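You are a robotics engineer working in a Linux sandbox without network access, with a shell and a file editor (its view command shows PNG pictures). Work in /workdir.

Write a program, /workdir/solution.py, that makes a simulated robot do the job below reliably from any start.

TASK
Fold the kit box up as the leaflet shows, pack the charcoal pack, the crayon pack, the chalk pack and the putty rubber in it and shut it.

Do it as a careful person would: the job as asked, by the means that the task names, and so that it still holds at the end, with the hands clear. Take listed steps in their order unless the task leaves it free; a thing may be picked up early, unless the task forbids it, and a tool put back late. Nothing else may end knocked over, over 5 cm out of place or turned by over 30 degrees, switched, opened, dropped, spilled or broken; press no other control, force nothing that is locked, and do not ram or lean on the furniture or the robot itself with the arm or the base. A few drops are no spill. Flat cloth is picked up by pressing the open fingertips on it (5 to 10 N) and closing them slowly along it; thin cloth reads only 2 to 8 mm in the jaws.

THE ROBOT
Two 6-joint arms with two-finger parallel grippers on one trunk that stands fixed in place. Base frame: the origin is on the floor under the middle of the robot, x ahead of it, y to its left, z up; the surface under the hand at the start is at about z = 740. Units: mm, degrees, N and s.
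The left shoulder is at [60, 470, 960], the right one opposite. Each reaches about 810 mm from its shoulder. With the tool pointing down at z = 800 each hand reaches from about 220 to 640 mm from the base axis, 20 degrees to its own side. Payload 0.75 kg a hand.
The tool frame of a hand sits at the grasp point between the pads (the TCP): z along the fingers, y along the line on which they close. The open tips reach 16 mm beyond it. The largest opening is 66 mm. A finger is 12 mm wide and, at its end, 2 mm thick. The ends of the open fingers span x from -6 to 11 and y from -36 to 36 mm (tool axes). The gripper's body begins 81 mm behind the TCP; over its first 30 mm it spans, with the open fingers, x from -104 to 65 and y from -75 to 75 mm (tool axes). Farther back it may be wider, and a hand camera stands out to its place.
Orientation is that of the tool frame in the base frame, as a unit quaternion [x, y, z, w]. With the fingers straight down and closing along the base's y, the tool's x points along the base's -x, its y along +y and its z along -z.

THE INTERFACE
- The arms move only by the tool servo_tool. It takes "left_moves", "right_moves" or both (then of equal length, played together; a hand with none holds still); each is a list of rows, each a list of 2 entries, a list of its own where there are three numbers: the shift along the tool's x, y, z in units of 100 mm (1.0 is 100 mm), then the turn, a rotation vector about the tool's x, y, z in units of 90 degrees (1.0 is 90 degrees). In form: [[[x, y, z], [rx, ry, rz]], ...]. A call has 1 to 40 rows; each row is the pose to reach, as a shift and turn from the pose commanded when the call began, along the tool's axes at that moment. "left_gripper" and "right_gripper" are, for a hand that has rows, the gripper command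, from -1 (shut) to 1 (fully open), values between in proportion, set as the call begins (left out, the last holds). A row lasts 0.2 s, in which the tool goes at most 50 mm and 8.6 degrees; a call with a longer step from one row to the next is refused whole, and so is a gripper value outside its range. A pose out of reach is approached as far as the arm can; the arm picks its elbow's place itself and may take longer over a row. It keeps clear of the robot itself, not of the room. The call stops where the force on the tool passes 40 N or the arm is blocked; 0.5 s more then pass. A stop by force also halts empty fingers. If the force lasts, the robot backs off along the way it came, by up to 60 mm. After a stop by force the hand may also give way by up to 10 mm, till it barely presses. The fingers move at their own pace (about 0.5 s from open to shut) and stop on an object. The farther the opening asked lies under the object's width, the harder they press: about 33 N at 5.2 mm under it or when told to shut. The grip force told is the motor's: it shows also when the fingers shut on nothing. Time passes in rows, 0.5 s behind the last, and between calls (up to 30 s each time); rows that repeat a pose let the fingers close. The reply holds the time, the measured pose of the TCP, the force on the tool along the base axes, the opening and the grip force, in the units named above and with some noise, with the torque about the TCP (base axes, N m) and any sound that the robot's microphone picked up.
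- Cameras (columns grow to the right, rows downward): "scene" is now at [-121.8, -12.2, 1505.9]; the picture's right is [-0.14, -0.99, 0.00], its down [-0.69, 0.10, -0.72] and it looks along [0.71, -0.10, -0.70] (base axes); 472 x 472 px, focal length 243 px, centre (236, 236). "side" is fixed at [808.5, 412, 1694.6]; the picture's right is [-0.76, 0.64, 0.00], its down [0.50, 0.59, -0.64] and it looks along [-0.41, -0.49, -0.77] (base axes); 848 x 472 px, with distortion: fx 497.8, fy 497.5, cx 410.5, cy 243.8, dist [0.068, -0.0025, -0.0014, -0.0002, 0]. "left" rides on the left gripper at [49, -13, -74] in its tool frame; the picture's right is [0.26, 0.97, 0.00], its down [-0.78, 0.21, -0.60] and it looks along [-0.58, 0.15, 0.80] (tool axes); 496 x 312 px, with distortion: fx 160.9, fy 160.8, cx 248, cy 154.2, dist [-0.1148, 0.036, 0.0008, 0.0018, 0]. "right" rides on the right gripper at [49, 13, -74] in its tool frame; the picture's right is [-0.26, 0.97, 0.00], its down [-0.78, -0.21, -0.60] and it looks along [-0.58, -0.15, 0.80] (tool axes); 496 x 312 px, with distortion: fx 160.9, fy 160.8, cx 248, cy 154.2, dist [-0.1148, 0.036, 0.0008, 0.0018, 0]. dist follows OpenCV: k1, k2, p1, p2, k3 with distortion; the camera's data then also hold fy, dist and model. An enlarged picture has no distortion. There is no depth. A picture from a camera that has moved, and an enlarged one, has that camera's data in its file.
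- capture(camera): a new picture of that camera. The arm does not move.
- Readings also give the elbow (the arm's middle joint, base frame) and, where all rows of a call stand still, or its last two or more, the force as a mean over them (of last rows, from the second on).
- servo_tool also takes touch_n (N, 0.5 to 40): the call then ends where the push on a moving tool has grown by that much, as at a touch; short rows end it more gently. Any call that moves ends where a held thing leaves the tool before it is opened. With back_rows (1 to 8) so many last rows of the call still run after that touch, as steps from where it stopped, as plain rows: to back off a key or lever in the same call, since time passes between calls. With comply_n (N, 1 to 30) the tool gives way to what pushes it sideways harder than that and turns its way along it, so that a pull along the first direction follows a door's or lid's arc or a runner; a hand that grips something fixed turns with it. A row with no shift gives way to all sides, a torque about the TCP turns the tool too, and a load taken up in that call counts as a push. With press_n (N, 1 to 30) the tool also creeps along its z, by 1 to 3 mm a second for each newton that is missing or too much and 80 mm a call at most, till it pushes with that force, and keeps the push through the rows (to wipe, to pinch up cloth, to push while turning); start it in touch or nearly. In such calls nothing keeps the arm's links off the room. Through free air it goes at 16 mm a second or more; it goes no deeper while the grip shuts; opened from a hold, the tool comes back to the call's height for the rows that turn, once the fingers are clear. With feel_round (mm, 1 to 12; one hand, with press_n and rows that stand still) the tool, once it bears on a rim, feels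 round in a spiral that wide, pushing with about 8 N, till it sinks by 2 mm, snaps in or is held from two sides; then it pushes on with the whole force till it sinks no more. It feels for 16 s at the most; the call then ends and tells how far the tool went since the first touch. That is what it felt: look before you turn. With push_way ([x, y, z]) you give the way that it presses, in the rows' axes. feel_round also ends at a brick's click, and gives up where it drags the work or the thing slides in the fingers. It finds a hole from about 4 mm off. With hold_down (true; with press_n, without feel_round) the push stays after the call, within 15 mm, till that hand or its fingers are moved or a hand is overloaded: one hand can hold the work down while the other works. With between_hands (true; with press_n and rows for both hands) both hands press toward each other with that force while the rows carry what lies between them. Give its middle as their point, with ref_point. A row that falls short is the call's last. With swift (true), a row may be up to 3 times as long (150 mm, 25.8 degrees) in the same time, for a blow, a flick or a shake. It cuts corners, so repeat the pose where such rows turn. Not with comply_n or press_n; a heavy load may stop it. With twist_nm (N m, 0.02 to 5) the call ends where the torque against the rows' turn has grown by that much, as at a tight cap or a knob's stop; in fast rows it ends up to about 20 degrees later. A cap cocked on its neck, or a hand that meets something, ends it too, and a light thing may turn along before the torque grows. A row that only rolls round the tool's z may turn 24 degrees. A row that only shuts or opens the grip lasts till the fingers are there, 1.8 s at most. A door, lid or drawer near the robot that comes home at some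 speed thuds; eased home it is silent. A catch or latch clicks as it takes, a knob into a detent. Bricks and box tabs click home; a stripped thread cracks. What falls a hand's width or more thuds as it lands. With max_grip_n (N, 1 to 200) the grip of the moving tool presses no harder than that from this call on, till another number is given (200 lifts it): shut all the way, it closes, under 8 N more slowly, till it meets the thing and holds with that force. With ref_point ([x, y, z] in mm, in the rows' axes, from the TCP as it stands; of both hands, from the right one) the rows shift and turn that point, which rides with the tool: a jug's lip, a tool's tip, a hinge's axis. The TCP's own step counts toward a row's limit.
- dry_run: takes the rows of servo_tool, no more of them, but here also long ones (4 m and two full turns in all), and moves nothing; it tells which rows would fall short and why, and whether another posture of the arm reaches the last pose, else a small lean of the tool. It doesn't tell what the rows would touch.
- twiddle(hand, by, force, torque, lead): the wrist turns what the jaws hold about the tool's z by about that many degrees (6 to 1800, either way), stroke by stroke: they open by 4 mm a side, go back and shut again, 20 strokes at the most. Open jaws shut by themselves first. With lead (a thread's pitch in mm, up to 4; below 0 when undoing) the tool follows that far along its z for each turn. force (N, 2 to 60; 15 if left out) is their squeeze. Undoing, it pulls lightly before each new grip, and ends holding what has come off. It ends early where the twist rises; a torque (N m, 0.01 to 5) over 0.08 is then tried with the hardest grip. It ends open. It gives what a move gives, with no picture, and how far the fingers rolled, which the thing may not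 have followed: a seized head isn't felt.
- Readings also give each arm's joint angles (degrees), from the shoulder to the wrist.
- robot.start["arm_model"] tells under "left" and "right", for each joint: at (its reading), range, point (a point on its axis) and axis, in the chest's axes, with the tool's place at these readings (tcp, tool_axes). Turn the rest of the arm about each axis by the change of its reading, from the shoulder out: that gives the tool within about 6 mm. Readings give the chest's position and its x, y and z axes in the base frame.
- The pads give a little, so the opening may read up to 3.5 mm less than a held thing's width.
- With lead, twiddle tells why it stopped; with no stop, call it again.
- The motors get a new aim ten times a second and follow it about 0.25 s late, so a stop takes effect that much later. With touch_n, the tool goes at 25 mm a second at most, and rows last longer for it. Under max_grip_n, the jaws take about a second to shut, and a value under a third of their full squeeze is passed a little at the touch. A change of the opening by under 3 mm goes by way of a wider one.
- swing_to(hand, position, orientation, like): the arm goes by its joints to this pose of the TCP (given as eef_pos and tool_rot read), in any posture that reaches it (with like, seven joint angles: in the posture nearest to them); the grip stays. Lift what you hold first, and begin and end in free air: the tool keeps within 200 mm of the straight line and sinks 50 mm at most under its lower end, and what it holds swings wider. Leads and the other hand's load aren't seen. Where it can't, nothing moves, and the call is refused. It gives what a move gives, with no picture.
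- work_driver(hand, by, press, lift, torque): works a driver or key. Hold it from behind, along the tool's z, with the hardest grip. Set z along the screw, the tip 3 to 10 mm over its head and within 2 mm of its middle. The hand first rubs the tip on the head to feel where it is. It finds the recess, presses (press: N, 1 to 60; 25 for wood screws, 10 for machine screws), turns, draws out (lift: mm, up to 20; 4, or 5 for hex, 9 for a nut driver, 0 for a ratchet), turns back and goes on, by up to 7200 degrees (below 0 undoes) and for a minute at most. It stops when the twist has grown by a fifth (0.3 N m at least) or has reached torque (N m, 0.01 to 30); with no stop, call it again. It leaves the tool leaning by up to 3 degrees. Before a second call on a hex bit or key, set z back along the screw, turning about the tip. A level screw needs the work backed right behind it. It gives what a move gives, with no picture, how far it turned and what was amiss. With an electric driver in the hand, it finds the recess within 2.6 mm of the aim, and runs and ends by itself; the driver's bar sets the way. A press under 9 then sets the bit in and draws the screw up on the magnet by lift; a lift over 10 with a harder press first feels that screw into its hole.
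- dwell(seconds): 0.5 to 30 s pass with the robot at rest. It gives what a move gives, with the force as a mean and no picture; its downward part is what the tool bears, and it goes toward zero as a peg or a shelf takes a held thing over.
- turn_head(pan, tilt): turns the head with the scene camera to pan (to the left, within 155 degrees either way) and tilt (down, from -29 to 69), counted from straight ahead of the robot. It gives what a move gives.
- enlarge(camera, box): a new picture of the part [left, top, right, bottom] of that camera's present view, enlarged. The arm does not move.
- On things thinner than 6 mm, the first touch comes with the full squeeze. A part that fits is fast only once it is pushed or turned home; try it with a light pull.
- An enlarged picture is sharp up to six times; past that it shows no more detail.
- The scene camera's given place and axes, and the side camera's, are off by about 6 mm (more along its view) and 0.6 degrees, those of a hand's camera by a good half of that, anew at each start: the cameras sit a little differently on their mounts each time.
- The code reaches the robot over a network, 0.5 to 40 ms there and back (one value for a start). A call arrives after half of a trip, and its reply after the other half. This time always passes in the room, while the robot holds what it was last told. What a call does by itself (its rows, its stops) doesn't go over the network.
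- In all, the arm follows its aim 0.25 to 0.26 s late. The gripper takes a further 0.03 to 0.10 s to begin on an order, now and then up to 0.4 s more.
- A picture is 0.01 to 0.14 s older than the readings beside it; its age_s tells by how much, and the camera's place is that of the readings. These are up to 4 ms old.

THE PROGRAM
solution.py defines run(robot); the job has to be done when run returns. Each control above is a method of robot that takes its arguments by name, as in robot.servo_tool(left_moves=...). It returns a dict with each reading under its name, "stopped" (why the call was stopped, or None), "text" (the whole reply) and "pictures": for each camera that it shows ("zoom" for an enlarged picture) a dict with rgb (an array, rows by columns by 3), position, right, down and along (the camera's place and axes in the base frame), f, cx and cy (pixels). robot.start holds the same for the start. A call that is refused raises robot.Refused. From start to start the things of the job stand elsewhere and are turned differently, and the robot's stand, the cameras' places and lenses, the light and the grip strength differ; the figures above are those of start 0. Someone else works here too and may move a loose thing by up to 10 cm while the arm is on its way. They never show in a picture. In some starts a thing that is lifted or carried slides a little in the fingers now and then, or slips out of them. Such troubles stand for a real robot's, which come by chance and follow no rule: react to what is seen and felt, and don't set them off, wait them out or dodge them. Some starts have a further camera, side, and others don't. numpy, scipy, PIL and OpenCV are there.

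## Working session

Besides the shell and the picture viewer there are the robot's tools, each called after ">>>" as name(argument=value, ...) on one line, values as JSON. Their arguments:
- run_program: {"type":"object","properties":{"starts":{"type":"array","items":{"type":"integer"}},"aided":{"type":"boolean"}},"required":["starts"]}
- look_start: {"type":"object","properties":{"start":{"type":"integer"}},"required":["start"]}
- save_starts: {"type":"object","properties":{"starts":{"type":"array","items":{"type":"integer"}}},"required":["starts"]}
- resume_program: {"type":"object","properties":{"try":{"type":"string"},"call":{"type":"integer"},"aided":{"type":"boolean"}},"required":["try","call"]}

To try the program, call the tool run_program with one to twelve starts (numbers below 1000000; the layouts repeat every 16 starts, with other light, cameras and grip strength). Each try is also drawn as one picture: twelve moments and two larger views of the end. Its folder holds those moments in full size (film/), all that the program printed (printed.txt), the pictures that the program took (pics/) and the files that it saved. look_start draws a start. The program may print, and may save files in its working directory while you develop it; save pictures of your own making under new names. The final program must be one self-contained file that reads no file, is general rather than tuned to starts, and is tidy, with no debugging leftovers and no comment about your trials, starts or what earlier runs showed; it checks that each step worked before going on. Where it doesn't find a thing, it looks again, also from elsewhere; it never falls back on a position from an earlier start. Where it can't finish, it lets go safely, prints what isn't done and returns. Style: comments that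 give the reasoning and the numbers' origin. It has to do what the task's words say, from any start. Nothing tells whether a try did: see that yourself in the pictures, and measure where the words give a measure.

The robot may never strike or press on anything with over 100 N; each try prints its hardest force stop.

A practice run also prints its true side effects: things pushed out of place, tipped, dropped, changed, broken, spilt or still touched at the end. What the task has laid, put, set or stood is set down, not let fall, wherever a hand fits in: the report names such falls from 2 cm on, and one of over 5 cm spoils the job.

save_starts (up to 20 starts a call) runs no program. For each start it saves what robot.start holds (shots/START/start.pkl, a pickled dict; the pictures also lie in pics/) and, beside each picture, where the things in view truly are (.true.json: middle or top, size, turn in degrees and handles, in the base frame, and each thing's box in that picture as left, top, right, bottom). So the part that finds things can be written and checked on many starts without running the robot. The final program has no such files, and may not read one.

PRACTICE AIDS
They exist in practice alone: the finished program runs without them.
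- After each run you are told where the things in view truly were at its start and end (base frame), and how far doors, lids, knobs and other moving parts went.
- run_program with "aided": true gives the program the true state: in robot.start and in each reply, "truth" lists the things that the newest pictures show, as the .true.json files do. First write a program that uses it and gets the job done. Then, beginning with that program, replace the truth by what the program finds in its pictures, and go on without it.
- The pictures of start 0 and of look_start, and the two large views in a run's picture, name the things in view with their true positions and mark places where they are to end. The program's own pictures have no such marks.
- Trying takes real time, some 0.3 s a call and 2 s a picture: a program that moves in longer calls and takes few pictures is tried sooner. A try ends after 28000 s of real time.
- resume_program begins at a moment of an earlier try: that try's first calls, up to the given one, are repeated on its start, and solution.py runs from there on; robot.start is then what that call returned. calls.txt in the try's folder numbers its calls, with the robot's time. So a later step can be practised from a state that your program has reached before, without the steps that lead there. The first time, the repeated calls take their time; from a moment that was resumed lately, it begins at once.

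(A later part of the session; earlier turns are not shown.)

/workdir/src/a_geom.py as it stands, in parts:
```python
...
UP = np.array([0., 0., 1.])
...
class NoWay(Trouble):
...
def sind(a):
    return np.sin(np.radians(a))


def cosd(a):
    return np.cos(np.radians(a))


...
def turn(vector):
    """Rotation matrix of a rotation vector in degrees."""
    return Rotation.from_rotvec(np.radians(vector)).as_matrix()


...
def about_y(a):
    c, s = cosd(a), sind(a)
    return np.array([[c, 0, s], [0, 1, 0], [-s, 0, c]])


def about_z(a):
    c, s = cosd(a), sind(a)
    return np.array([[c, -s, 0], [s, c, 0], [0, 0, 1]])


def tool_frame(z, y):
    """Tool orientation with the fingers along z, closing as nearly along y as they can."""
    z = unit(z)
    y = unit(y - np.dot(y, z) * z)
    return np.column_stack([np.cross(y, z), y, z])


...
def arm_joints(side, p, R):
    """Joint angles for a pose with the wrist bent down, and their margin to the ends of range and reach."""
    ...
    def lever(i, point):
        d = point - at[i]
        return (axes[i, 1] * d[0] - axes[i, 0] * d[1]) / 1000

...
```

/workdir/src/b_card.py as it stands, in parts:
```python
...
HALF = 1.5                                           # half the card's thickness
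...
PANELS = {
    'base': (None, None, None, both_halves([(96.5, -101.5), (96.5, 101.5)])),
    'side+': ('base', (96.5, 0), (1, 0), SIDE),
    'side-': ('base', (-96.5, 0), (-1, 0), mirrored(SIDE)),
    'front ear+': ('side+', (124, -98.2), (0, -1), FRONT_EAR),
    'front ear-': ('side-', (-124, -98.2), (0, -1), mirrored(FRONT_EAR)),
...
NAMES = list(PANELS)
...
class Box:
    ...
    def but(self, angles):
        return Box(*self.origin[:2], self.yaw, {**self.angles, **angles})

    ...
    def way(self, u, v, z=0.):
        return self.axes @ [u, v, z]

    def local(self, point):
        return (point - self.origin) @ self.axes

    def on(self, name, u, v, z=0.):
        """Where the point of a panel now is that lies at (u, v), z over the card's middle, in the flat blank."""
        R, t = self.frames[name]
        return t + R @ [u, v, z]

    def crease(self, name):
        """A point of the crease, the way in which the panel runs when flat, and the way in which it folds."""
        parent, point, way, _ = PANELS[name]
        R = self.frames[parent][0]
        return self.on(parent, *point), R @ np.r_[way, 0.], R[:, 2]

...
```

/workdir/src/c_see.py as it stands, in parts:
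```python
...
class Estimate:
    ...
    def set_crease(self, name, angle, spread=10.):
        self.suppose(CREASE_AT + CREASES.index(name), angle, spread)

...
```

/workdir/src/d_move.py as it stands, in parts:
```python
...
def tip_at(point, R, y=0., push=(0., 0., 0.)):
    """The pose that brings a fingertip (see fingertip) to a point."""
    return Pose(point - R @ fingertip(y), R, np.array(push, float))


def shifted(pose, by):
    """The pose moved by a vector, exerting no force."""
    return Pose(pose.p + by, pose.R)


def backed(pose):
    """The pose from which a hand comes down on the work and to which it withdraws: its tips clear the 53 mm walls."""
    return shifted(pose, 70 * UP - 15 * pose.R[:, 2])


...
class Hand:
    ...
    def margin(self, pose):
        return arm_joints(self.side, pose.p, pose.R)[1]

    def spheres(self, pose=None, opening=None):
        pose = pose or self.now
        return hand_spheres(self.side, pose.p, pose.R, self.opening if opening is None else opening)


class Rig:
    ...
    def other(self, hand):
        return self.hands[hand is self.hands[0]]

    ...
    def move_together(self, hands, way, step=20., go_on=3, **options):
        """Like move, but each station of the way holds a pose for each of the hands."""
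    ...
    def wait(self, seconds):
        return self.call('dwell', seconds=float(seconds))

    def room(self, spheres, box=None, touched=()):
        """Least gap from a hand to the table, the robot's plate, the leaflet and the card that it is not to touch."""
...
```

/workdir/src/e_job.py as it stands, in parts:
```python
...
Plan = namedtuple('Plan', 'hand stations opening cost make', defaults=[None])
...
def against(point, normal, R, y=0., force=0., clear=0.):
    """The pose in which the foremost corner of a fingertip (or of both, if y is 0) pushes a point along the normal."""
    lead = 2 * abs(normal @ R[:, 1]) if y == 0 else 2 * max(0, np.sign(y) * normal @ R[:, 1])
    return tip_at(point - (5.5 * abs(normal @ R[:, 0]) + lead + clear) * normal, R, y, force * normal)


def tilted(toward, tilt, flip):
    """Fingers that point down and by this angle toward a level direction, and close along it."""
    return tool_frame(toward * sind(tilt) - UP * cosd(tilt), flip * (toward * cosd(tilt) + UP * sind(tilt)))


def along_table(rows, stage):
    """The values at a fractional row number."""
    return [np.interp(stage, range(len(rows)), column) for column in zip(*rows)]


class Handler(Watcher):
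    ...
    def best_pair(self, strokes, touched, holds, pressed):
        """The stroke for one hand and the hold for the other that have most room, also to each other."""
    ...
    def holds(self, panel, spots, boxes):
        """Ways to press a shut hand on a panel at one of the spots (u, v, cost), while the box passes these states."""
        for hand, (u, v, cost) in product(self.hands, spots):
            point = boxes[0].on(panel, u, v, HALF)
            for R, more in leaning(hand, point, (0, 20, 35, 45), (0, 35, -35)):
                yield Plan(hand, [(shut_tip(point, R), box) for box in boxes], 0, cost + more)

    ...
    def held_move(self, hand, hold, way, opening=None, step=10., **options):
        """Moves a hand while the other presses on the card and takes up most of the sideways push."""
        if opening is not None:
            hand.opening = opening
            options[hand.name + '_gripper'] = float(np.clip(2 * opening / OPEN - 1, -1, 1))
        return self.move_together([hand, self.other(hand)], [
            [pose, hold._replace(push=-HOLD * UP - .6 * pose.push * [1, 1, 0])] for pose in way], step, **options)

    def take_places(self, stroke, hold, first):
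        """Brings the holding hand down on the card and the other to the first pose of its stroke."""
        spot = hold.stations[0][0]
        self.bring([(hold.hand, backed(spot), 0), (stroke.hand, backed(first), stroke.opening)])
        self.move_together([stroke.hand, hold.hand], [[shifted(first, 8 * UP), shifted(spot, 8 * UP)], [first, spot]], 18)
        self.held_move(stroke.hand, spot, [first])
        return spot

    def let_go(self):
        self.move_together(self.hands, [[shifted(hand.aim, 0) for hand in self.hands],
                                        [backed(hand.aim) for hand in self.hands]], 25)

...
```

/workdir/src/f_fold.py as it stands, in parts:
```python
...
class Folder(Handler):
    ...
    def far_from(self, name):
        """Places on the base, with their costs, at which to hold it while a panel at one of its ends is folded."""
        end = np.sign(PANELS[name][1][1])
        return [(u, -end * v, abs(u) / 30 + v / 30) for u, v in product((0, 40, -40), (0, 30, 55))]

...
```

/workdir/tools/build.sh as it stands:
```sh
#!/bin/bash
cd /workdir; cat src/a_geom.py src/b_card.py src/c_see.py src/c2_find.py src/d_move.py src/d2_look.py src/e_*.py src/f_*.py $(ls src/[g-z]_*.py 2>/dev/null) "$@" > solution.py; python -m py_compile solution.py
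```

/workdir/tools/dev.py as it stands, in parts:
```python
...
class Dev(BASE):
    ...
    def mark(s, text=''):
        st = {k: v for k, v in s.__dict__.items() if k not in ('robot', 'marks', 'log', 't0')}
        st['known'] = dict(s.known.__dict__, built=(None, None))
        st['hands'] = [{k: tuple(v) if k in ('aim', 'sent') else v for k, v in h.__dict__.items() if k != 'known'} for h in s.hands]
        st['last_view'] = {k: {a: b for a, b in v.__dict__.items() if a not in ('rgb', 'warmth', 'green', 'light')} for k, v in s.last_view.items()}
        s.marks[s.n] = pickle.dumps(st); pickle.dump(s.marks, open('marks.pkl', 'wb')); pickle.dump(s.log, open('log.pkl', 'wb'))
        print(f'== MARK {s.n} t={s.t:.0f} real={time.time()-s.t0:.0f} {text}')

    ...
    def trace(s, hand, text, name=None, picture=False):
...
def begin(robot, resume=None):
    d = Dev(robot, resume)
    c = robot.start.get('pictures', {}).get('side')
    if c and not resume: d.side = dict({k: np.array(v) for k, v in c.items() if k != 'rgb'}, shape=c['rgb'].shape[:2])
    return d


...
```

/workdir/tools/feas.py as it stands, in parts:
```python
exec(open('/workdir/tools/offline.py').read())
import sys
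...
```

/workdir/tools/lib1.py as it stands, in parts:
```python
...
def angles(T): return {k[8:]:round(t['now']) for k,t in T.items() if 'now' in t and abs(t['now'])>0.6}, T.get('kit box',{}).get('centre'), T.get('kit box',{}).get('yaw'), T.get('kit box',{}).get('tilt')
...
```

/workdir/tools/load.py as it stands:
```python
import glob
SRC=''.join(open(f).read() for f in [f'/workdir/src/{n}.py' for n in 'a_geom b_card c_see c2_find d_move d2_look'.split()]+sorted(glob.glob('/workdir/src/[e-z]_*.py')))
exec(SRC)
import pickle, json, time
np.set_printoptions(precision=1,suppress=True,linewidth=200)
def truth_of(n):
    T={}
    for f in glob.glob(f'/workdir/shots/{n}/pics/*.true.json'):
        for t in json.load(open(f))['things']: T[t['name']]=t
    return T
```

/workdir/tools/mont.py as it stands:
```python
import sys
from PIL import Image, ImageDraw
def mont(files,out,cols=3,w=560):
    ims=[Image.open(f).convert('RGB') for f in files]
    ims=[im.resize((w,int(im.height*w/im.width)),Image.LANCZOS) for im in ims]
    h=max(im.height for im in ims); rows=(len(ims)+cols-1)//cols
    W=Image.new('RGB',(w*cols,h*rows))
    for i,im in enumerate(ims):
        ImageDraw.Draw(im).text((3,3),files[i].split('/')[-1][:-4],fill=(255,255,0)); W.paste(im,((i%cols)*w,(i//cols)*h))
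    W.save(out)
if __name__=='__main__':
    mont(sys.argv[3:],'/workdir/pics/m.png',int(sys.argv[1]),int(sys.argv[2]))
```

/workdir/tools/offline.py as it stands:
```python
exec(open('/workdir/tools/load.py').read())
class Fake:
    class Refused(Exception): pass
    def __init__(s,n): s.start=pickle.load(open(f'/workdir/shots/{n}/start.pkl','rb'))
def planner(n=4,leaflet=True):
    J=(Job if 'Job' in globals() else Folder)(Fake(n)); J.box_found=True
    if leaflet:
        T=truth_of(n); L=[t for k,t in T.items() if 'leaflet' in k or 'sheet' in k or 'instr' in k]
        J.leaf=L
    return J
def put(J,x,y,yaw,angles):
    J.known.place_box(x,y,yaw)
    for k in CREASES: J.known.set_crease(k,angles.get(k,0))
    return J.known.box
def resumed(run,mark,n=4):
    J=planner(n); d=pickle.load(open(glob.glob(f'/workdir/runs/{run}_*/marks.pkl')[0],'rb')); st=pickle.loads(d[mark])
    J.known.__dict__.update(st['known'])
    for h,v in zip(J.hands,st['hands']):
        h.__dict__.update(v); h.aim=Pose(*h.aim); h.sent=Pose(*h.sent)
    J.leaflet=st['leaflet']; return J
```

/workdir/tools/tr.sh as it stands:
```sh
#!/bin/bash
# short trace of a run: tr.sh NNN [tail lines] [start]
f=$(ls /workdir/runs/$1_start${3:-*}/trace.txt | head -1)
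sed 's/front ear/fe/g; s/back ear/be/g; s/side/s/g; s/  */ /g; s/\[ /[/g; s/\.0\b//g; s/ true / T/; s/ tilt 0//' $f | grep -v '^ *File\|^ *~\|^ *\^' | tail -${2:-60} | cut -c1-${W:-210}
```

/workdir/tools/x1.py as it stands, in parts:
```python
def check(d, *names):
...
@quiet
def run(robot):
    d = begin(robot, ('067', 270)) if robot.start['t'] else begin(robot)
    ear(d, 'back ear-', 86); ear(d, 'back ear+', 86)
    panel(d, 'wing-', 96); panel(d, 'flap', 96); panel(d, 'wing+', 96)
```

View /workdir/runs/068_start4/film.png

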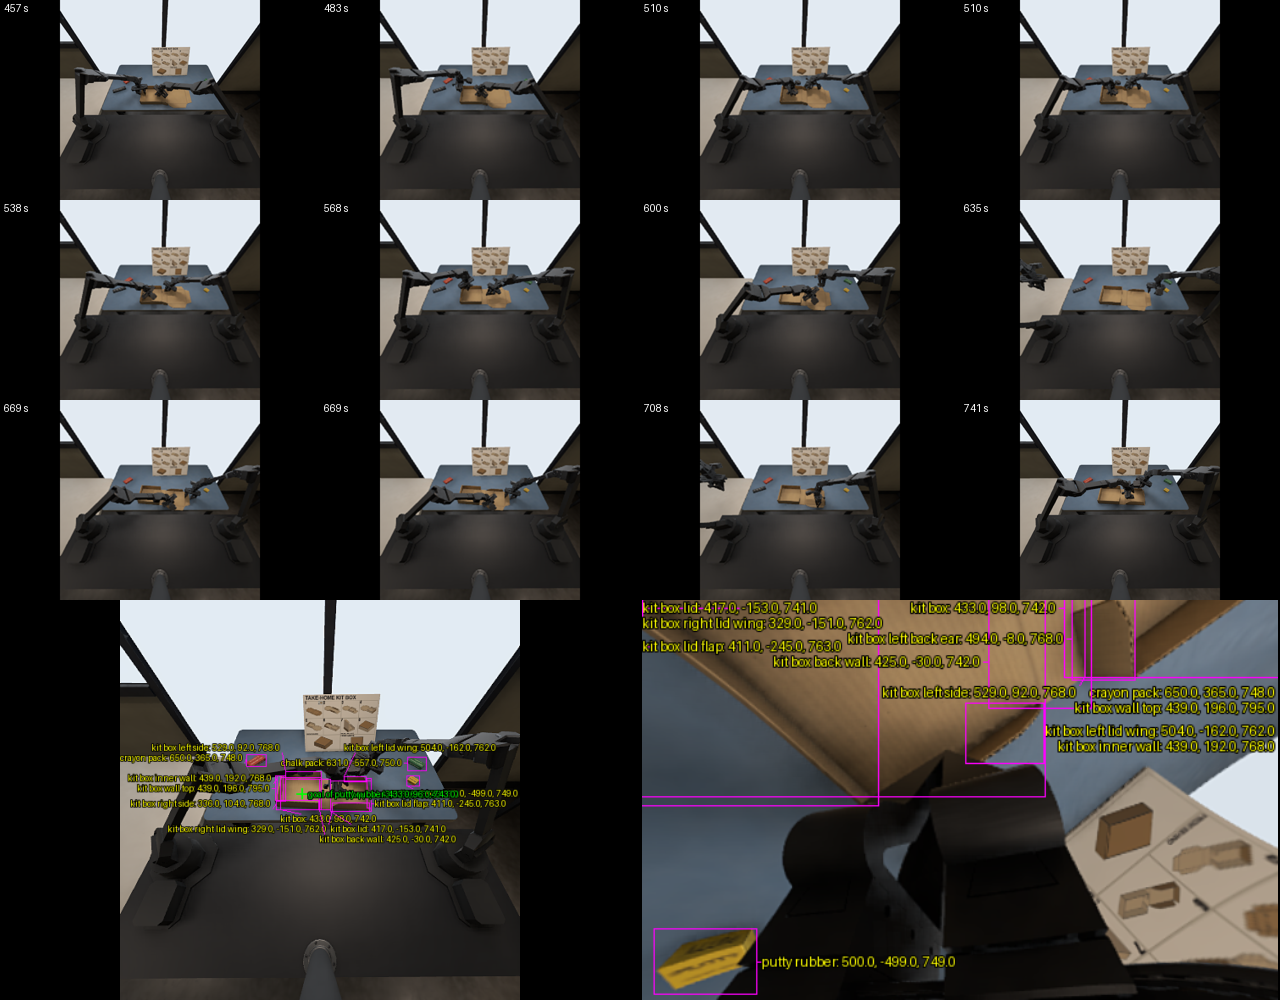

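```bash
cd /workdir && python - <<'E'
s=open('src/e_job.py').read()
s=s.replace("""            point = boxes[0].on(panel, u, v, HALF)
""","""            point = boxes[0].on(panel, u, v) + HALF * UP
""")
open('src/e_job.py','w').write(s)
open('src/g_lid.py','w').write('''

# Angles of the back wall and the lid while a fingertip pushes the lid over, and the tilt of the tool.
SHUT = [(20, 0, 68), (50, 8, 58), (85, 14, 50), (90, 35, 40), (90, 60, 28), (90, 90, 15)]


class Closer(Folder):

    def plan_lift(self, box):
        def maker(name, flip, lean):
            def pose(angle, away=0.):
                """The fingertips reach 24 mm down on either side of a wing, and turn with it."""
                b = box.but({'back': angle})
                (_, out, up), sign, a = b.crease(name), np.sign(PANELS[name][1][0]), b.angles[name]
                R = tool_frame(-out * cosd(a) - up * sind(a), flip * out) @ about_y(lean)
                return tip_at(b.on(name, sign * 113, 285) - away * R[:, 2], R), b
            return pose

        start = box.angles['back']
        strokes = [Plan(hand, [(make(start, 40)[0], box), make(start), make(30), make(60)], 30, abs(lean) / 15, make)
                   for hand, name, flip, lean in product(self.hands, ('wing+', 'wing-'), (1, -1), (0, 18, -18, 32, -32))
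                   for make in [maker(name, flip, lean)]]
        return self.best_pair(strokes, ['wing+', 'wing-'], self.holds('base', self.far_from('back'), [box]), ['base'])

    def lift_lid(self):
        """Raises the back wall and the lid by one of its wings, so far that the fingers can then get under it."""
        box = self.known.box
        stroke, hold = self.plan_lift(box)
        hand, pose, start = stroke.hand, stroke.make, box.angles['back']
        spot = self.take_places(stroke, hold, stroke.stations[0][0])
        self.held_move(hand, spot, [pose(start)[0]])
        self.held_move(hand, spot, [hand.aim] * 5, 0, max_grip_n=15)
        self.trace(hand, 'pinched', ['back', 'lid'], True)
        self.held_move(hand, spot, [pose(angle)[0] for angle in np.r_[start:60:4, [60] * 25]], step=16)
        self.trace(hand, 'lifted', ['back', 'lid', 'wing+', 'wing-'], True)
        self.held_move(hand, spot, [pose(angle)[0] for angle in np.arange(56, 37, -4)], step=16)
        self.held_move(hand, spot, [hand.aim] * 4 + [pose(38, 45)[0]], 30, step=15, max_grip_n=200)
        self.let_go()
        self.known.set_crease('back', 33, 6)
        self.known.set_crease('lid', 0, 4)

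    def plan_shut(self, box):
        inward = box.way(0, -1)

        def maker(u, heading, lean):
            def shut(stage, force=0., clear=0.):
                back, lid, tilt = along_table(SHUT, stage)
                b = box.but({'back': back, 'lid': lid})
                R = turn(lean * inward) @ tilted(inward, tilt, 1) @ about_z(heading)
                return against(b.on('lid', u, 315, -HALF), b.frames['lid'][0][:, 2], R, 0, force, clear), b
            return shut

        first = np.interp(box.angles['back'] + box.angles['lid'], [a + b for a, b, _ in SHUT], range(len(SHUT)))
        strokes = [Plan(hand, [(make(first, 0, 25)[0], box)] + [make(stage) for stage in range(int(first) + 1, len(SHUT))],
                        0, abs(lean) / 10 + abs(u) / 30, make)
                   for hand, u, heading, lean in product(self.hands, (0, 40, -40), (90, -90), (0, 20, -20, 35, -35))
                   for make in [maker(u, heading, lean)]]
        spots = [(u, -158, abs(u) / 40) for u in (0, 40, -40, 70, -70)]
        return first, *self.best_pair(strokes, ['lid', 'flap'], self.holds('top', spots, [b for _, b in strokes[0].stations]),
                                      NAMES)

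    def shut_lid(self):
        """Pushes the lid over from behind.  The back wall bends first, as it has the longer lever."""
        box = self.known.box
        first, stroke, hold = self.plan_shut(box)
        hand, shut = stroke.hand, stroke.make
        spot = self.take_places(stroke, hold, stroke.stations[0][0])
        names = ['back', 'lid', 'flap', 'wing+', 'wing-']
        stages = [first, 2, 3, 4, 4.5, 4.75, 5]
        for a, b in zip(stages, stages[1:]):
            self.held_move(hand, spot, [shut(k, 2)[0] for k in np.linspace(a, b, 8)], step=16)
            self.trace(hand, 'stage %.1f' % b, names, True)
        self.spot = tuple(spot); self.mark('down')
        self.held_move(hand, spot, [shut(5, 8)[0]] * 5)
        self.trace(hand, 'pressed', names, True)
        self.wait(10)
        self.trace(hand, 'waited', names, True)
        for clear in (4, 10, 20, 40):
            self.held_move(hand, spot, [shut(5, 0, clear)[0]] * 5)
            self.trace(hand, 'off %d' % clear, names, True)
        self.let_go()


Job = Closer
''')
s=open('tools/x1.py').read()
s=s[:s.index('@quiet')]+'''@quiet
def run(robot):
    d = begin(robot, ('068', 402)) if robot.start['t'] else begin(robot)
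    d.lift_lid(); check(d, 'back', 'lid', 'wing+', 'wing-')
    d.shut_lid(); check(d, 'back', 'lid')
'''
open('tools/x1.py','w').write(s)
E
export OMP_NUM_THREADS=1 OPENBLAS_NUM_THREADS=1; cat > /tmp/t1.py <<'E'
exec(open('/workdir/tools/offline.py').read())
J=resumed('068',402)
b=J.known.box
orig=J.ranked
def rk(plans,touched):
    plans=list(plans); r=orig(plans,touched); print('  ',len(plans),'->',len(r),[ (p.hand.name,round(w)) for w,p,_ in r[:3]])
    return r
J.ranked=rk
def tryp(f,*a):
    t=time.time()
    try: r=f(*a); return [(p.hand.name,round(p.cost,1),p.stations[-1][0].R[:,2]) for p in r[-2:]]
    except Trouble as e: return '-'
for P in [(431,99,176.7),(410,60,180),(400,20,180)]:
    A=dict(b.angles)
    print(P,tryp(J.plan_lift,put(J,*P,A)),tryp(J.plan_shut,put(J,*P,dict(A,back=33))))
E
python /tmp/t1.py; tools/build.sh tools/dev.py tools/x1.py
```

```text
   40 -> 0 []
   720 -> 176 [('left', 25), ('left', 25), ('left', 25)]
   60 -> 0 []
   400 -> 73 [('left', 23), ('left', 23), ('left', 23)]
(431, 99, 176.7) - -
   40 -> 2 [('right', 20), ('right', 15)]
   720 -> 259 [('left', 25), ('left', 25), ('left', 25)]
   60 -> 2 [('right', 16), ('right', 10)]
   400 -> 83 [('left', 23), ('left', 23), ('left', 23)]
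(410, 60, 180) [('right', 2.1, array([-0.2, -0.4, -0.9])), ('left', 1.3, array([ 0.2, -0.3, -0.9]))] [('right', 3.3, array([ 0.3,  0.3, -0.9])), ('left', 3.0, array([ 0.2, -0.7, -0.7]))]
   40 -> 6 [('right', 20), ('right', 17), ('right', 16)]
   720 -> 321 [('left', 25), ('left', 25), ('left', 25)]
   60 -> 5 [('right', 23), ('right', 20), ('right', 19)]
   400 -> 82 [('left', 23), ('left', 23), ('left', 23)]
(400, 20, 180) [('right', 2.1, array([-0.2, -0.4, -0.9])), ('left', 1.3, array([ 0.2, -0.3, -0.9]))] [('right', 2.0, array([ 0.3,  0.3, -0.9])), ('left', 4.0, array([ 0.2, -0.7, -0.7]))]
```

```bash
cd /workdir && sed -i "s/    d.lift_lid(); check/    shift(d, 400, 15, 180)\n    d.lift_lid(); check/" tools/x1.py && tools/build.sh tools/dev.py tools/x1.py
```

```text
(no output)
```

>>> resume_program(try="068_start4", call=402, aided=true)

```text
start 4: the program ran to its end; ended at 840 s after 59 calls; force stops 0; side effects: kit box roll is still touched; picture: runs/069_start4/film.png
truly, at the start (base frame, mm): kit box middle [412.0, 35.0, 741.0], turned -165.0 degrees; charcoal pack middle [512.0, 430.0, 749.0], turned -65.0 degrees; kit box inside top [413.0, 33.0, 743.0], turned -165.0 degrees; crayon pack middle [650.0, 365.0, 748.0], turned 138.0 degrees; chalk pack middle [631.0, -557.0, 750.0], turned 45.0 degrees; putty rubber middle [500.0, -499.0, 749.0], turned 42.0 degrees; kit box front wall middle [378.0, 158.0, 741.0], turned to -0.0 degrees (shut 90.0, open 0.0); kit box wall top middle [370.0, 187.0, 741.0], turned to -0.0 degrees (shut 90.0, open 0.0); kit box right lid wing middle [371.0, -241.0, 741.0], turned to 0.0 degrees (shut 90.0, open 0.0); kit box right back ear middle [328.0, -121.0, 741.0], turned to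 0.0 degrees (shut 90.0, open 0.0); kit box inner wall middle [362.0, 215.0, 741.0], turned to 0.0 degrees (shut 90.0, open 0.0); kit box lid middle [479.0, -207.0, 741.0], turned to 0.0 degrees (shut 90.0, open 0.0); kit box left front ear middle [497.0, 190.0, 741.0], turned to -0.0 degrees (shut 90.0, open 0.0); kit box back wall middle [447.0, -89.0, 741.0], turned to -0.0 degrees (shut 90.0, open 0.0); kit box right front ear middle [260.0, 125.0, 741.0], turned to -0.0 degrees (shut 90.0, open 0.0); kit box left side middle [531.0, 68.0, 741.0], turned to 0.0 degrees (shut 90.0, open 0.0)
truly, at the end (base frame, mm): kit box middle [415.0, 35.0, 741.0], turned 178.0 degrees; charcoal pack middle [512.0, 430.0, 749.0], turned -65.0 degrees; kit box inside top [415.0, 33.0, 743.0], turned 178.0 degrees; crayon pack middle [650.0, 365.0, 748.0], turned 138.0 degrees; chalk pack middle [631.0, -557.0, 750.0], turned 45.0 degrees; putty rubber middle [500.0, -499.0, 749.0], turned 42.0 degrees; kit box left front ear middle [487.0, 130.0, 768.0], turned to 90.5 degrees (shut 90.0, open 0.0); kit box wall top middle [419.0, 133.0, 794.0], turned to 89.5 degrees (shut 90.0, open 0.0); kit box front wall middle [419.0, 136.0, 768.0], turned to 90.4 degrees (shut 90.0, open 0.0); kit box inner wall middle [419.0, 129.0, 768.0], turned to 89.7 degrees (shut 90.0, open 0.0); kit box right front ear middle [352.0, 136.0, 768.0], turned to 90.0 degrees (shut 90.0, open 0.0); kit box right side middle [318.0, 39.0, 768.0], turned to 89.2 degrees (shut 90.0, open 0.0); kit box left side middle [512.0, 31.0, 768.0], turned to 89.2 degrees (shut 90.0, open 0.0); kit box right back ear middle [344.0, -63.0, 768.0], turned to 84.3 degrees (shut 90.0, open 0.0); kit box left back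 ear middle [479.0, -69.0, 768.0], turned to 83.9 degrees (shut 90.0, open 0.0); kit box back wall middle [410.0, -93.0, 746.0], turned to 9.4 degrees (shut 90.0, open 0.0)
truly, parts that move: kit box front wall turns from 90 (shut) to 0 (open) degrees: -0 at the start, -0 to 90.5 on the way, 90.4 at the end; kit box wall top turns from 90 (shut) to 0 (open) degrees: -0 at the start, -0 to 89.7 on the way, 89.5 at the end; kit box right lid wing turns from 90 (shut) to 0 (open) degrees: 0 at the start, 0 to 172 on the way, 101.5 at the end; kit box right back ear turns from 90 (shut) to 0 (open) degrees: 0 at the start, -16.1 to 148.5 on the way, 84.3 at the end; kit box inner wall turns from 90 (shut) to 0 (open) degrees: 0 at the start, 0 to 89.8 on the way, 89.7 at the end; kit box lid turns from 90 (shut) to 0 (open) degrees: 0 at the start, -4.2 to 7.1 on the way, -1.6 at the end; kit box left front ear turns from 90 (shut) to 0 (open) degrees: -0 at the start, -0 to 90.8 on the way, 90.5 at the end; kit box back wall turns from 90 (shut) to 0 (open) degrees: -0 at the start, -0.1 to 55 on the way, 9.4 at the end
ove_together
    raise Trouble('a pose is out of reach')
<run_path>.Trouble: a pose is out of reach
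```

```bash
cd /workdir && W=260 tools/tr.sh 069 60
```

```text
[416] update True box [411.5 27.8] -181.3 T[412, 26] 179 | s+ 90/90 | s- 92/90 | be+ 84/84 | be- 82/83 | top 89/90 | wing+ 102/102 | wing- 104/102 | flap 101/101
== MARK 416 t=766 real=29 moved
[423] r pinched: err [1. -0.1 -1.1] F [3.2 2.2 4. ] w 2.3 g 14.5 back=? lid=-0 box [412, 24, 741] 178 0
[425] r lifted: err [0.4 0.4 -2.4] F [5.3 8.5 -3.5] w 2.3 g 14.2 back=55 lid=7.1 wing+=101.3 wing-=? box [412, 24, 741] 178 0
[433] update True box [411.3 27.7] -181.3 T[412, 24] 178 | s+ 90/89 | s- 89/89 | fe+ 90/90 | be+ 84/84 | be- 84/84 | front 91/90 | top 89/89 | inner 90/90 | back 12/13 | wing+ 102/102 | flap 100/101
== MARK 433 t=794 real=65 back
[439] r stage 2: err [-0.1 -0.7 0.2] F [6.5 7. -0.7] w 0 g 16.9 back=9.4 lid=? flap=? wing+=101.5 wing-=? box [415, 35, 741] 178 0
[441] r stage 3: err [0.4 0.2 -1.2] F [7.4 9.7 -0.3] w 0 g 17.2 back=9.4 lid=? flap=? wing+=101.5 wing-=? box [415, 35, 741] 178 0
[443] r stage 4: err [0.6 1. -2.8] F [8.4 13. -1.1] w 0 g 17.4 back=9.4 lid=? flap=? wing+=? wing-=? box [415, 35, 741] 178 0
[445] r stage 4.5: err [0.8 0.9 -3.3] F [9.2 16.9 -0.5] w 0 g 17.5 back=9.4 lid=? flap=? wing+=? wing-=? box [415, 35, 741] 178 0
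[447] r stage 4.8: err [1.4 1.3 -3.3] F [9.9 18. 0.9] w 0 g 16.8 back=9.4 lid=? flap=? wing+=? wing-=? box [415, 35, 741] 178 0
[449] r stage 5: err [0.8 0.9 -4.6] F [4.4 8.8 2.4] w 0 g 16.9 back=9.4 lid=? flap=? wing+=101.5 wing-=? box [415, 35, 741] 178 0
== MARK 449 t=821 real=96 down
[451] r pressed: err [3. 3.9 -13.7] F [4.5 8.3 1.9] w 0 g 16.8 back=9.4 lid=? flap=? wing+=101.5 wing-=? box [415, 35, 741] 178 0
[453] r waited: err [3.1 3.7 -14.9] F [1.9 4.2 1.6] w 0 g 16.8 back=9.4 lid=? flap=? wing+=101.5 wing-=? box [415, 35, 741] 178 0
[455] r off 4: err [1.6 0.5 -6.9] F [-4.2 -7. -5.3] w 0 g 17.3 back=9.4 lid=? flap=? wing+=101.5 wing-=? box [415, 35, 741] 178 0
[457] r off 10: err [0.2 -2.5 4.5] F [0.7 3.1 -3.7] w 0 g 17.5 back=9.4 lid=? flap=? wing+=? wing-=? box [415, 35, 741] 178 0
[459] r off 20: err [0.5 -1.9 1.2] F [-4.8 -8.3 -4.5] w 0 g 17.1 back=9.4 lid=? flap=? wing+=? wing-=? box [415, 35, 741] 178 0
[461] r off 40: err [1.2 -0.8 -1. ] F [0.2 0.4 -5.6] w 0 g 17.2 back=9.4 lid=? flap=? wing+=? wing-=? box [415, 35, 741] 178 0
Traceback (most recent call last):
<run_path>.Trouble: a pose is out of reach
```

```bash
cd /workdir && ls runs/069_start4/pics | grep png | tr '\n' ' ' && python tools/mont.py 3 520 runs/069_start4/pics/{423,425,439}_zoom.png; grep -n "" runs/069_start4/calls.txt | sed -n '420,440p' | cut -c1-150
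```

```text
466_right.png 476_scene.png 477_zoom.png 479_right.png 481_right.png 488_zoom.png 490_zoom.png 494_zoom.png 495_zoom.png 496_zoom.png 497_left.png 498_right.png 505_zoom.png 507_zoom.png 509_zoom.png 511_zoom.png 513_zoom.png 515_zoom.png 517_zoom.png 519_zoom.png 521_zoom.png 523_zoom.png 525_zoom.png 527_zoom.png 420:420 776.2 s servo_tool
421:421 777.8 s servo_tool
422:422 780.1 s servo_tool
423:423 780.1 s enlarge
424:424 788.7 s servo_tool
425:425 788.7 s enlarge
426:426 790.2 s servo_tool
427:427 792.4 s servo_tool
428:428 794.5 s servo_tool
429:429 794.5 s enlarge
430:430 794.5 s enlarge
431:431 794.5 s enlarge
432:432 794.5 s capture
433:433 794.6 s capture
434:434 798.1 s servo_tool
435:435 801.8 s servo_tool
436:436 803.5 s servo_tool
437:437 804.6 s servo_tool
438:438 809.9 s servo_tool
439:439 809.9 s enlarge
440:440 812.0 s servo_toolTraceback (most recent call last):
  File "/workdir/tools/mont.py", line 12, in <module>
    mont(sys.argv[3:],'/workdir/pics/m.png',int(sys.argv[1]),int(sys.argv[2]))
    ~~~~^^^^^^^^^^^^^^^^^^^^^^^^^^^^^^^^^^^^^^^^^^^^^^^^^^^^^^^^^^^^^^^^^^^^^^
  File "/workdir/tools/mont.py", line 4, in mont
    ims=[Image.open(f).convert('RGB') for f in files]
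         ~~~~~~~~~~^^^
    fp = builtins.open(filename, "rb")
FileNotFoundError: [Errno 2] No such file or directory: 'runs/069_start4/pics/423_zoom.png'
```

View /workdir/pics/m.png

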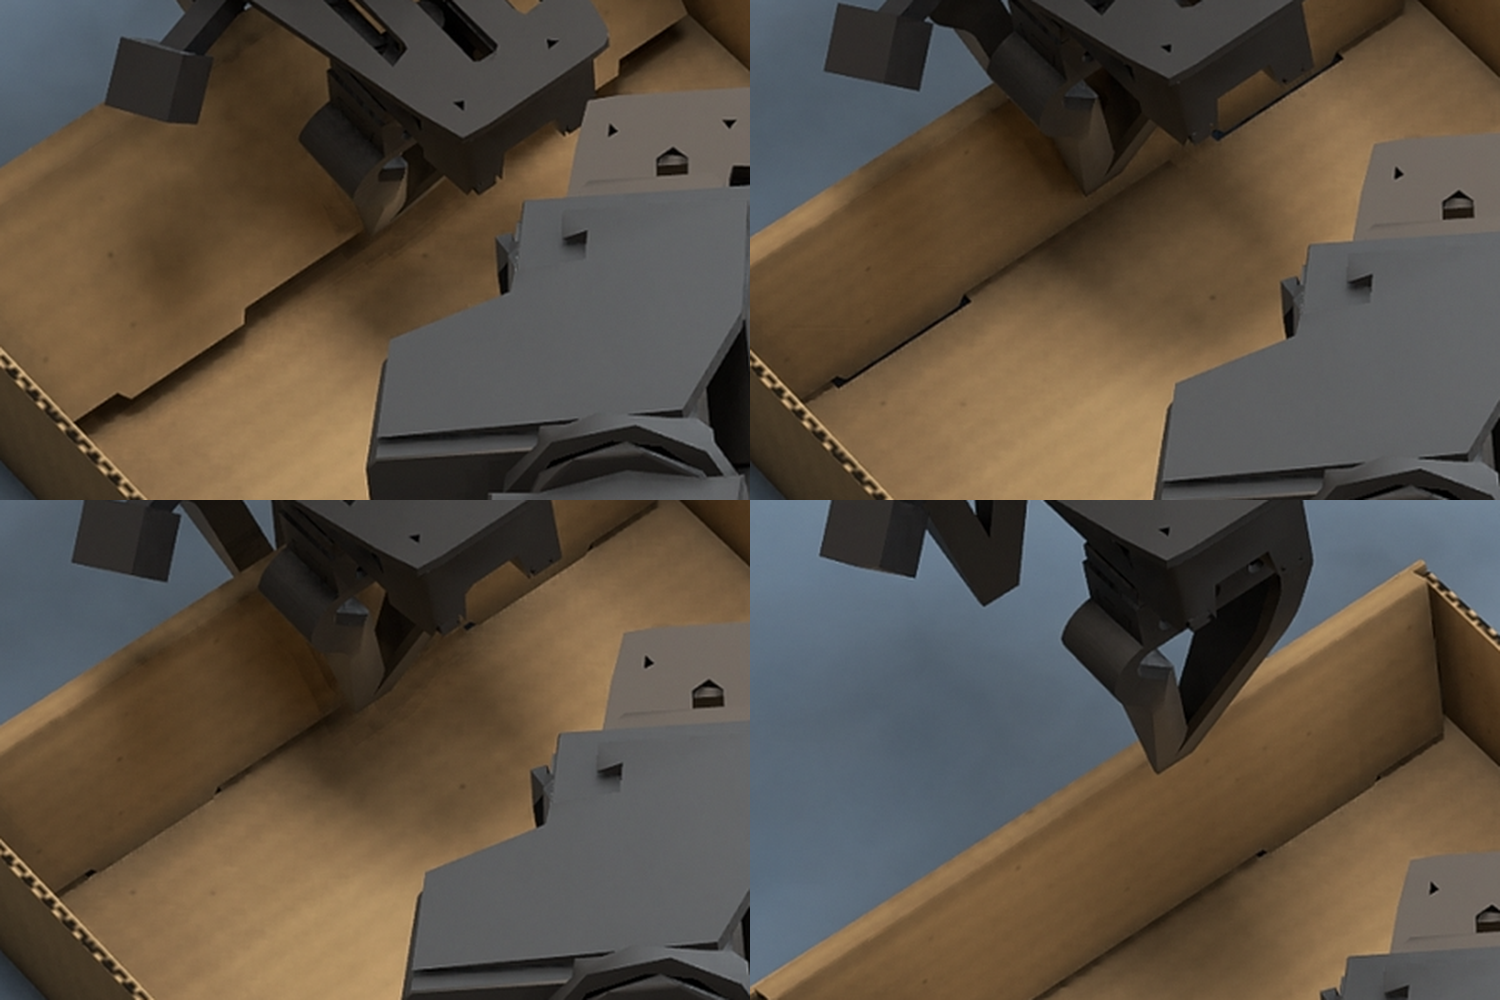

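```bash
cd /workdir && python tools/mont.py 2 600 runs/069_start4/pics/{488,490,495,505}_zoom.png
```

```text
(no output)
```

View /workdir/pics/m.png

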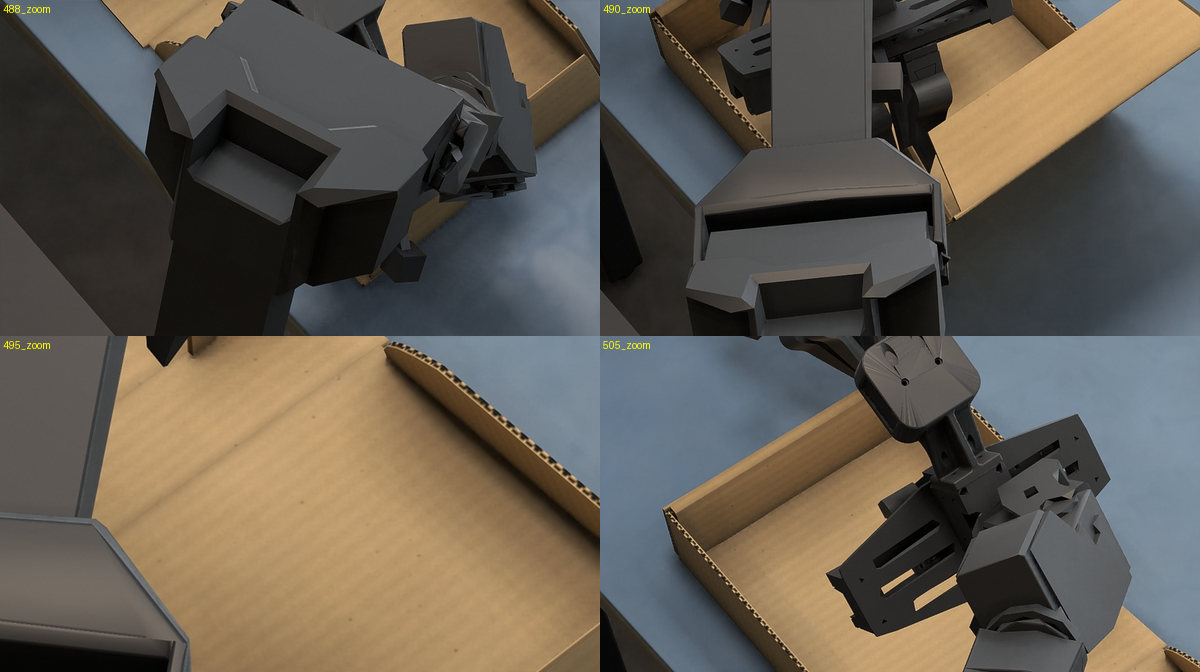

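```bash
cd /workdir && python - <<'E'
s=open('src/g_lid.py').read()
s=s.replace("SHUT = [(20, 0, 68), (50, 8, 58)","SHUT = [(5, 0, 58), (45, 8, 58)")
s=s.replace("""                return against(b.on('lid', u, 315, -HALF), b.frames['lid'][0][:, 2], R, 0, force, clear), b
""","""                normal = b.frames['lid'][0][:, 2]
                # While the lid is low, its end lies on the fingers' side, 28 mm from their tips.
                under = 28 * np.tan(np.arcsin(max(0, -normal @ R[:, 2])))
                return against(b.on('lid', u, 320, -HALF), normal, R, 0, force, under + 4 * clear), b
""").replace("def shut(stage, force=0., clear=0.):","def shut(stage, force=0., clear=0.):")
s=s.replace("[(make(first, 0, 25)[0], box)] + [make(stage)","[(shifted(make(first, 0, 1)[0], -45 * inward), box)] + [make(stage)")
s=s.replace("""        stages = [first, 2, 3""","""        self.held_move(hand, spot, [shut(first, 0, 1)[0]])
        stages = [first, 1, 2, 3""").replace("for clear in (4, 10, 20, 40):","for clear in (1, 2.5, 5, 8):").replace("        self.let_go()\n\n\nJob","        self.move_together([hand, self.other(hand)], [[shifted(hand.aim, -40 * hand.aim.R[:, 2] - 40 * box.way(0, -1)), backed(spot)]])\n\n\nJob")
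open('src/g_lid.py','w').write(s)
s=open('tools/x1.py').read()
s=s[:s.index('@quiet')]+'''@quiet
def run(robot):
    d = begin(robot, ('069', 433)) if robot.start['t'] else begin(robot)
    d.shut_lid(); d.wait(10); check(d, 'back', 'lid')
'''
open('tools/x1.py','w').write(s)
E
export OMP_NUM_THREADS=1 OPENBLAS_NUM_THREADS=1; cat > /tmp/t1.py <<'E'
exec(open('/workdir/tools/offline.py').read())
J=resumed('069',433)
b=J.known.box
f,s,h=J.plan_shut(b)
for p,bb in s.stations: print(b.local(p.p),p.R[:,2],p.R[:,0],s.hand.margin(p),J.room(s.hand.spheres(p,0),bb,['lid','flap']))
E
python /tmp/t1.py; tools/build.sh tools/dev.py tools/x1.py
```

```text
Traceback (most recent call last):
  File "/tmp/t1.py", line 4, in <module>
    f,s,h=J.plan_shut(b)
          ~~~~~~~~~~~^^^
  File "<string>", line 1448, in plan_shut
  File "<string>", line 968, in best_pair
Trouble: the two hands cannot get there together
```

```bash
cd /workdir && export OMP_NUM_THREADS=1 OPENBLAS_NUM_THREADS=1; cat > /tmp/t1.py <<'E'
exec(open('/workdir/tools/offline.py').read())
J=resumed('069',433)
b=J.known.box
orig=J.ranked
def rk(plans,touched):
    plans=list(plans); r=orig(plans,touched); print(len(plans),'->',len(r),[ (p.hand.name,round(w)) for w,p,_ in r[:3]])
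    if len(plans)<100:
        for p in plans:
            if p.hand.name=='right': print([round(p.hand.margin(s)) for s,_ in p.stations],[round(J.room(p.hand.spheres(s,0),bb,touched)) for s,bb in p.stations],round(p.cost,1), p.stations[0][0].R[:,0], arm_joints(-1,*p.stations[0][0][:2])[0].round())
    return r
J.ranked=rk
try: J.plan_shut(b)
except Trouble as e: print(e)
E
python /tmp/t1.py
```

```text
60 -> 0 []
[28, 49, 36, 28, 9, -7] [-17, 56, 66, 72, 77, 27] 0.0 [0.  0.5 0.8] [ -9.  40. 119.  71.  63.  23.]
[24, 46, 39, 16, -4, -20] [-16, 39, 62, 67, 64, 27] 2.0 [0.3 0.5 0.8] [ -8.  44. 110.  60.  71.  49.]
[29, 41, 18, 16, 22, 6] [-16, 39, 62, 67, 64, 27] 2.0 [-0.3  0.5  0.8] [-10.  39. 127.  86.  60.  -8.]
[20, 41, 31, 8, -13, -30] [-14, 44, 48, 57, 50, 27] 3.5 [0.5 0.5 0.7] [ -7.  48. 103.  56.  79.  65.]
[27, 39, 7, -1, 1, -5] [-14, 44, 48, 57, 50, 27] 3.5 [-0.5  0.5  0.7] [-10.  41. 132.  97.  63. -31.]
[11, 42, 37, 27, 8, -8] [8, 58, 76, 78, 78, 23] 0.0 [-0.  -0.5 -0.8] [  -8.   40.  120.   71.   63. -157.]
[24, 46, 37, 15, -5, -22] [8, 35, 63, 65, 64, 23] 2.0 [-0.3 -0.5 -0.8] [  -8.   44.  110.   61.   71. -131.]
[-4, 14, 18, 16, 21, 4] [8, 35, 61, 65, 64, 23] 2.0 [ 0.3 -0.5 -0.8] [ -9.  38. 128.  86.  60. 172.]
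[20, 41, 30, 7, -14, -32] [8, 43, 34, 55, 50, 22] 3.5 [-0.5 -0.5 -0.7] [  -7.   48.  103.   56.   79. -114.]
[19, -12, 7, 0, 17, 12] [8, 43, 34, 55, 50, 22] 3.5 [ 0.5 -0.5 -0.7] [-10.  40. 133.  97.  63. 149.]
[30, 48, 32, 33, 17, 1] [-17, 31, 41, 41, 41, 27] 1.3 [0.  0.5 0.8] [-10.  38. 128.  74.  61.  16.]
[27, 52, 47, 26, 5, -12] [-16, 40, 44, 45, 45, 27] 3.3 [0.3 0.5 0.8] [ -9.  41. 119.  62.  68.  43.]
[30, 39, 14, 12, 18, 7] [-16, 23, 37, 36, 34, 27] 3.3 [-0.3  0.5  0.8] [-11.  38. 136.  89.  60. -16.]
[23, 45, 42, 18, -4, -22] [-14, 44, 45, 46, 46, 27] 4.8 [0.5 0.5 0.7] [ -8.  45. 113.  56.  75.  60.]
[28, 34, 4, -2, -10, -12] [-14, 24, 35, 33, 27, 22] 4.8 [-0.5  0.5  0.7] [-12.  40. 140.  99.  64. -39.]
[4, 38, 32, 33, 15, -1] [8, 32, 40, 41, 41, 23] 1.3 [-0.  -0.5 -0.8] [  -9.   37.  128.   74.   61. -164.]
[27, 52, 47, 24, 3, -14] [8, 41, 45, 45, 45, 23] 3.3 [-0.3 -0.5 -0.8] [  -8.   41.  119.   62.   68. -137.]
[3, 10, 14, 13, 25, 10] [8, 22, 35, 35, 34, 23] 3.3 [ 0.3 -0.5 -0.8] [-10.  37. 136.  89.  60. 165.]
[23, 45, 41, 17, -5, -23] [8, 45, 47, 47, 47, 22] 4.8 [-0.5 -0.5 -0.7] [  -8.   45.  113.   57.   76. -119.]
[27, -7, 3, -1, 17, 16] [8, 19, 32, 30, 26, 22] 4.8 [ 0.5 -0.5 -0.7] [-11.  39. 140. 100.  64. 141.]
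[25, 47, 40, 19, 1, -14] [-17, 32, 41, 41, 41, 27] 1.3 [0.  0.5 0.8] [ -8.  43. 110.  69.  65.  29.]
[20, 41, 28, 6, -13, -29] [-16, 23, 37, 36, 34, 27] 3.3 [0.3 0.5 0.8] [ -7.  48. 100.  59.  74.  55.]
[26, 42, 22, 20, 15, -1] [-16, 41, 44, 44, 45, 27] 3.3 [-0.3  0.5  0.8] [ -9.  42. 119.  83.  61.  -1.]
[16, 35, 20, -2, -22, -40] [-14, 24, 35, 33, 27, 22] 4.8 [0.5 0.5 0.7] [-7. 52. 92. 55. 82. 71.]
[26, 40, 11, 3, 11, 2] [-14, 44, 45, 46, 46, 27] 4.8 [-0.5  0.5  0.7] [ -9.  42. 124.  95.  62. -24.]
[18, 45, 39, 18, 0, -15] [8, 32, 40, 41, 41, 23] 1.3 [-0.  -0.5 -0.8] [  -8.   43.  110.   69.   64. -150.]
[21, 41, 27, 5, -14, -30] [8, 23, 35, 35, 34, 23] 3.3 [-0.3 -0.5 -0.8] [  -7.   47.  100.   59.   74. -125.]
[-12, 18, 22, 21, 14, -2] [8, 41, 45, 45, 45, 23] 3.3 [ 0.3 -0.5 -0.8] [ -8.  41. 119.  84.  60. 180.]
[16, 35, 19, -3, -24, -41] [8, 19, 32, 30, 26, 22] 4.8 [-0.5 -0.5 -0.7] [  -7.   52.   92.   55.   83. -108.]
[12, -8, 10, 3, 18, 6] [8, 45, 47, 47, 47, 22] 4.8 [ 0.5 -0.5 -0.7] [ -9.  41. 124.  95.  62. 156.]
400 -> 82 [('left', 23), ('left', 23), ('left', 23)]
the two hands cannot get there together
```

```bash
cd /workdir && sed -i 's/(90, 35, 40), (90, 60, 28), (90, 90, 15)/(90, 35, 44), (90, 60, 38), (90, 90, 33)/' src/g_lid.py && tools/build.sh tools/dev.py tools/x1.py && export OMP_NUM_THREADS=1 OPENBLAS_NUM_THREADS=1 && python /tmp/t1.py | grep -- '->'
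```

```text
60 -> 4 [('right', 17), ('right', 11), ('right', 9)]
400 -> 82 [('left', 23), ('left', 23), ('left', 23)]
```

>>> resume_program(try="069_start4", call=433, aided=true)

```text
start 4: the program ran to its end; ended at 868 s after 40 calls; force stops 0; side effects: none; picture: runs/070_start4/film.png
truly, at the start (base frame, mm): kit box middle [412.0, 35.0, 741.0], turned -165.0 degrees; charcoal pack middle [512.0, 430.0, 749.0], turned -65.0 degrees; kit box inside top [413.0, 33.0, 743.0], turned -165.0 degrees; crayon pack middle [650.0, 365.0, 748.0], turned 138.0 degrees; chalk pack middle [631.0, -557.0, 750.0], turned 45.0 degrees; putty rubber middle [500.0, -499.0, 749.0], turned 42.0 degrees; kit box front wall middle [378.0, 158.0, 741.0], turned to -0.0 degrees (shut 90.0, open 0.0); kit box wall top middle [370.0, 187.0, 741.0], turned to -0.0 degrees (shut 90.0, open 0.0); kit box right lid wing middle [371.0, -241.0, 741.0], turned to 0.0 degrees (shut 90.0, open 0.0); kit box right back ear middle [328.0, -121.0, 741.0], turned to 0.0 degrees (shut 90.0, open 0.0); kit box inner wall middle [362.0, 215.0, 741.0], turned to 0.0 degrees (shut 90.0, open 0.0); kit box lid middle [479.0, -207.0, 741.0], turned to 0.0 degrees (shut 90.0, open 0.0); kit box left front ear middle [497.0, 190.0, 741.0], turned to -0.0 degrees (shut 90.0, open 0.0); kit box back wall middle [447.0, -89.0, 741.0], turned to -0.0 degrees (shut 90.0, open 0.0); kit box right front ear middle [260.0, 125.0, 741.0], turned to -0.0 degrees (shut 90.0, open 0.0); kit box left side middle [531.0, 68.0, 741.0], turned to 0.0 degrees (shut 90.0, open 0.0)
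truly, at the end (base frame, mm): kit box middle [410.0, 25.0, 741.0], turned 179.0 degrees; charcoal pack middle [512.0, 430.0, 749.0], turned -65.0 degrees; kit box inside top [410.0, 24.0, 743.0], turned 179.0 degrees; crayon pack middle [650.0, 365.0, 748.0], turned 138.0 degrees; chalk pack middle [631.0, -557.0, 750.0], turned 45.0 degrees; putty rubber middle [500.0, -499.0, 749.0], turned 42.0 degrees; kit box lid flap middle [412.0, 87.0, 880.0], turned to 100.7 degrees (shut 90.0, open 0.0); kit box left back ear middle [475.0, -75.0, 768.0], turned to 89.2 degrees (shut 90.0, open 0.0); kit box wall top middle [413.0, 124.0, 795.0], turned to 89.3 degrees (shut 90.0, open 0.0); kit box back wall middle [408.0, -79.0, 768.0], turned to 83.4 degrees (shut 90.0, open 0.0); kit box front wall middle [413.0, 127.0, 768.0], turned to 89.5 degrees (shut 90.0, open 0.0); kit box inner wall middle [412.0, 120.0, 769.0], turned to 89.9 degrees (shut 90.0, open 0.0); kit box right lid wing middle [322.0, 15.0, 832.0], turned to 101.3 degrees (shut 90.0, open 0.0); kit box lid middle [410.0, -2.0, 847.0], turned to 63.2 degrees (shut 90.0, open 0.0); kit box right back ear middle [340.0, -72.0, 768.0], turned to 89.2 degrees (shut 90.0, open 0.0); kit box left front ear middle [480.0, 122.0, 768.0], turned to 89.6 degrees (shut 90.0, open 0.0)
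truly, parts that move: kit box front wall turns from 90 (shut) to 0 (open) degrees: -0 at the start, -0 to 90.5 on the way, 89.5 at the end; kit box wall top turns from 90 (shut) to 0 (open) degrees: -0 at the start, -0 to 89.5 on the way, 89.3 at the end; kit box right lid wing turns from 90 (shut) to 0 (open) degrees: 0 at the start, 0 to 102 on the way, 101.3 at the end; kit box right back ear turns from 90 (shut) to 0 (open) degrees: 0 at the start, 0 to 89.5 on the way, 89.2 at the end; kit box inner wall turns from 90 (shut) to 0 (open) degrees: 0 at the start, 0 to 89.9 on the way, 89.9 at the end; kit box lid turns from 90 (shut) to 0 (open) degrees: 0 at the start, -3.1 to 91.8 on the way, 63.2 at the end; kit box left front ear turns from 90 (shut) to 0 (open) degrees: -0 at the start, -0 to 89.6 on the way, 89.6 at the end; kit box back wall turns from 90 (shut) to 0 (open) degrees: -0 at the start, -0 to 88.8 on the way, 83.4 at the end
```

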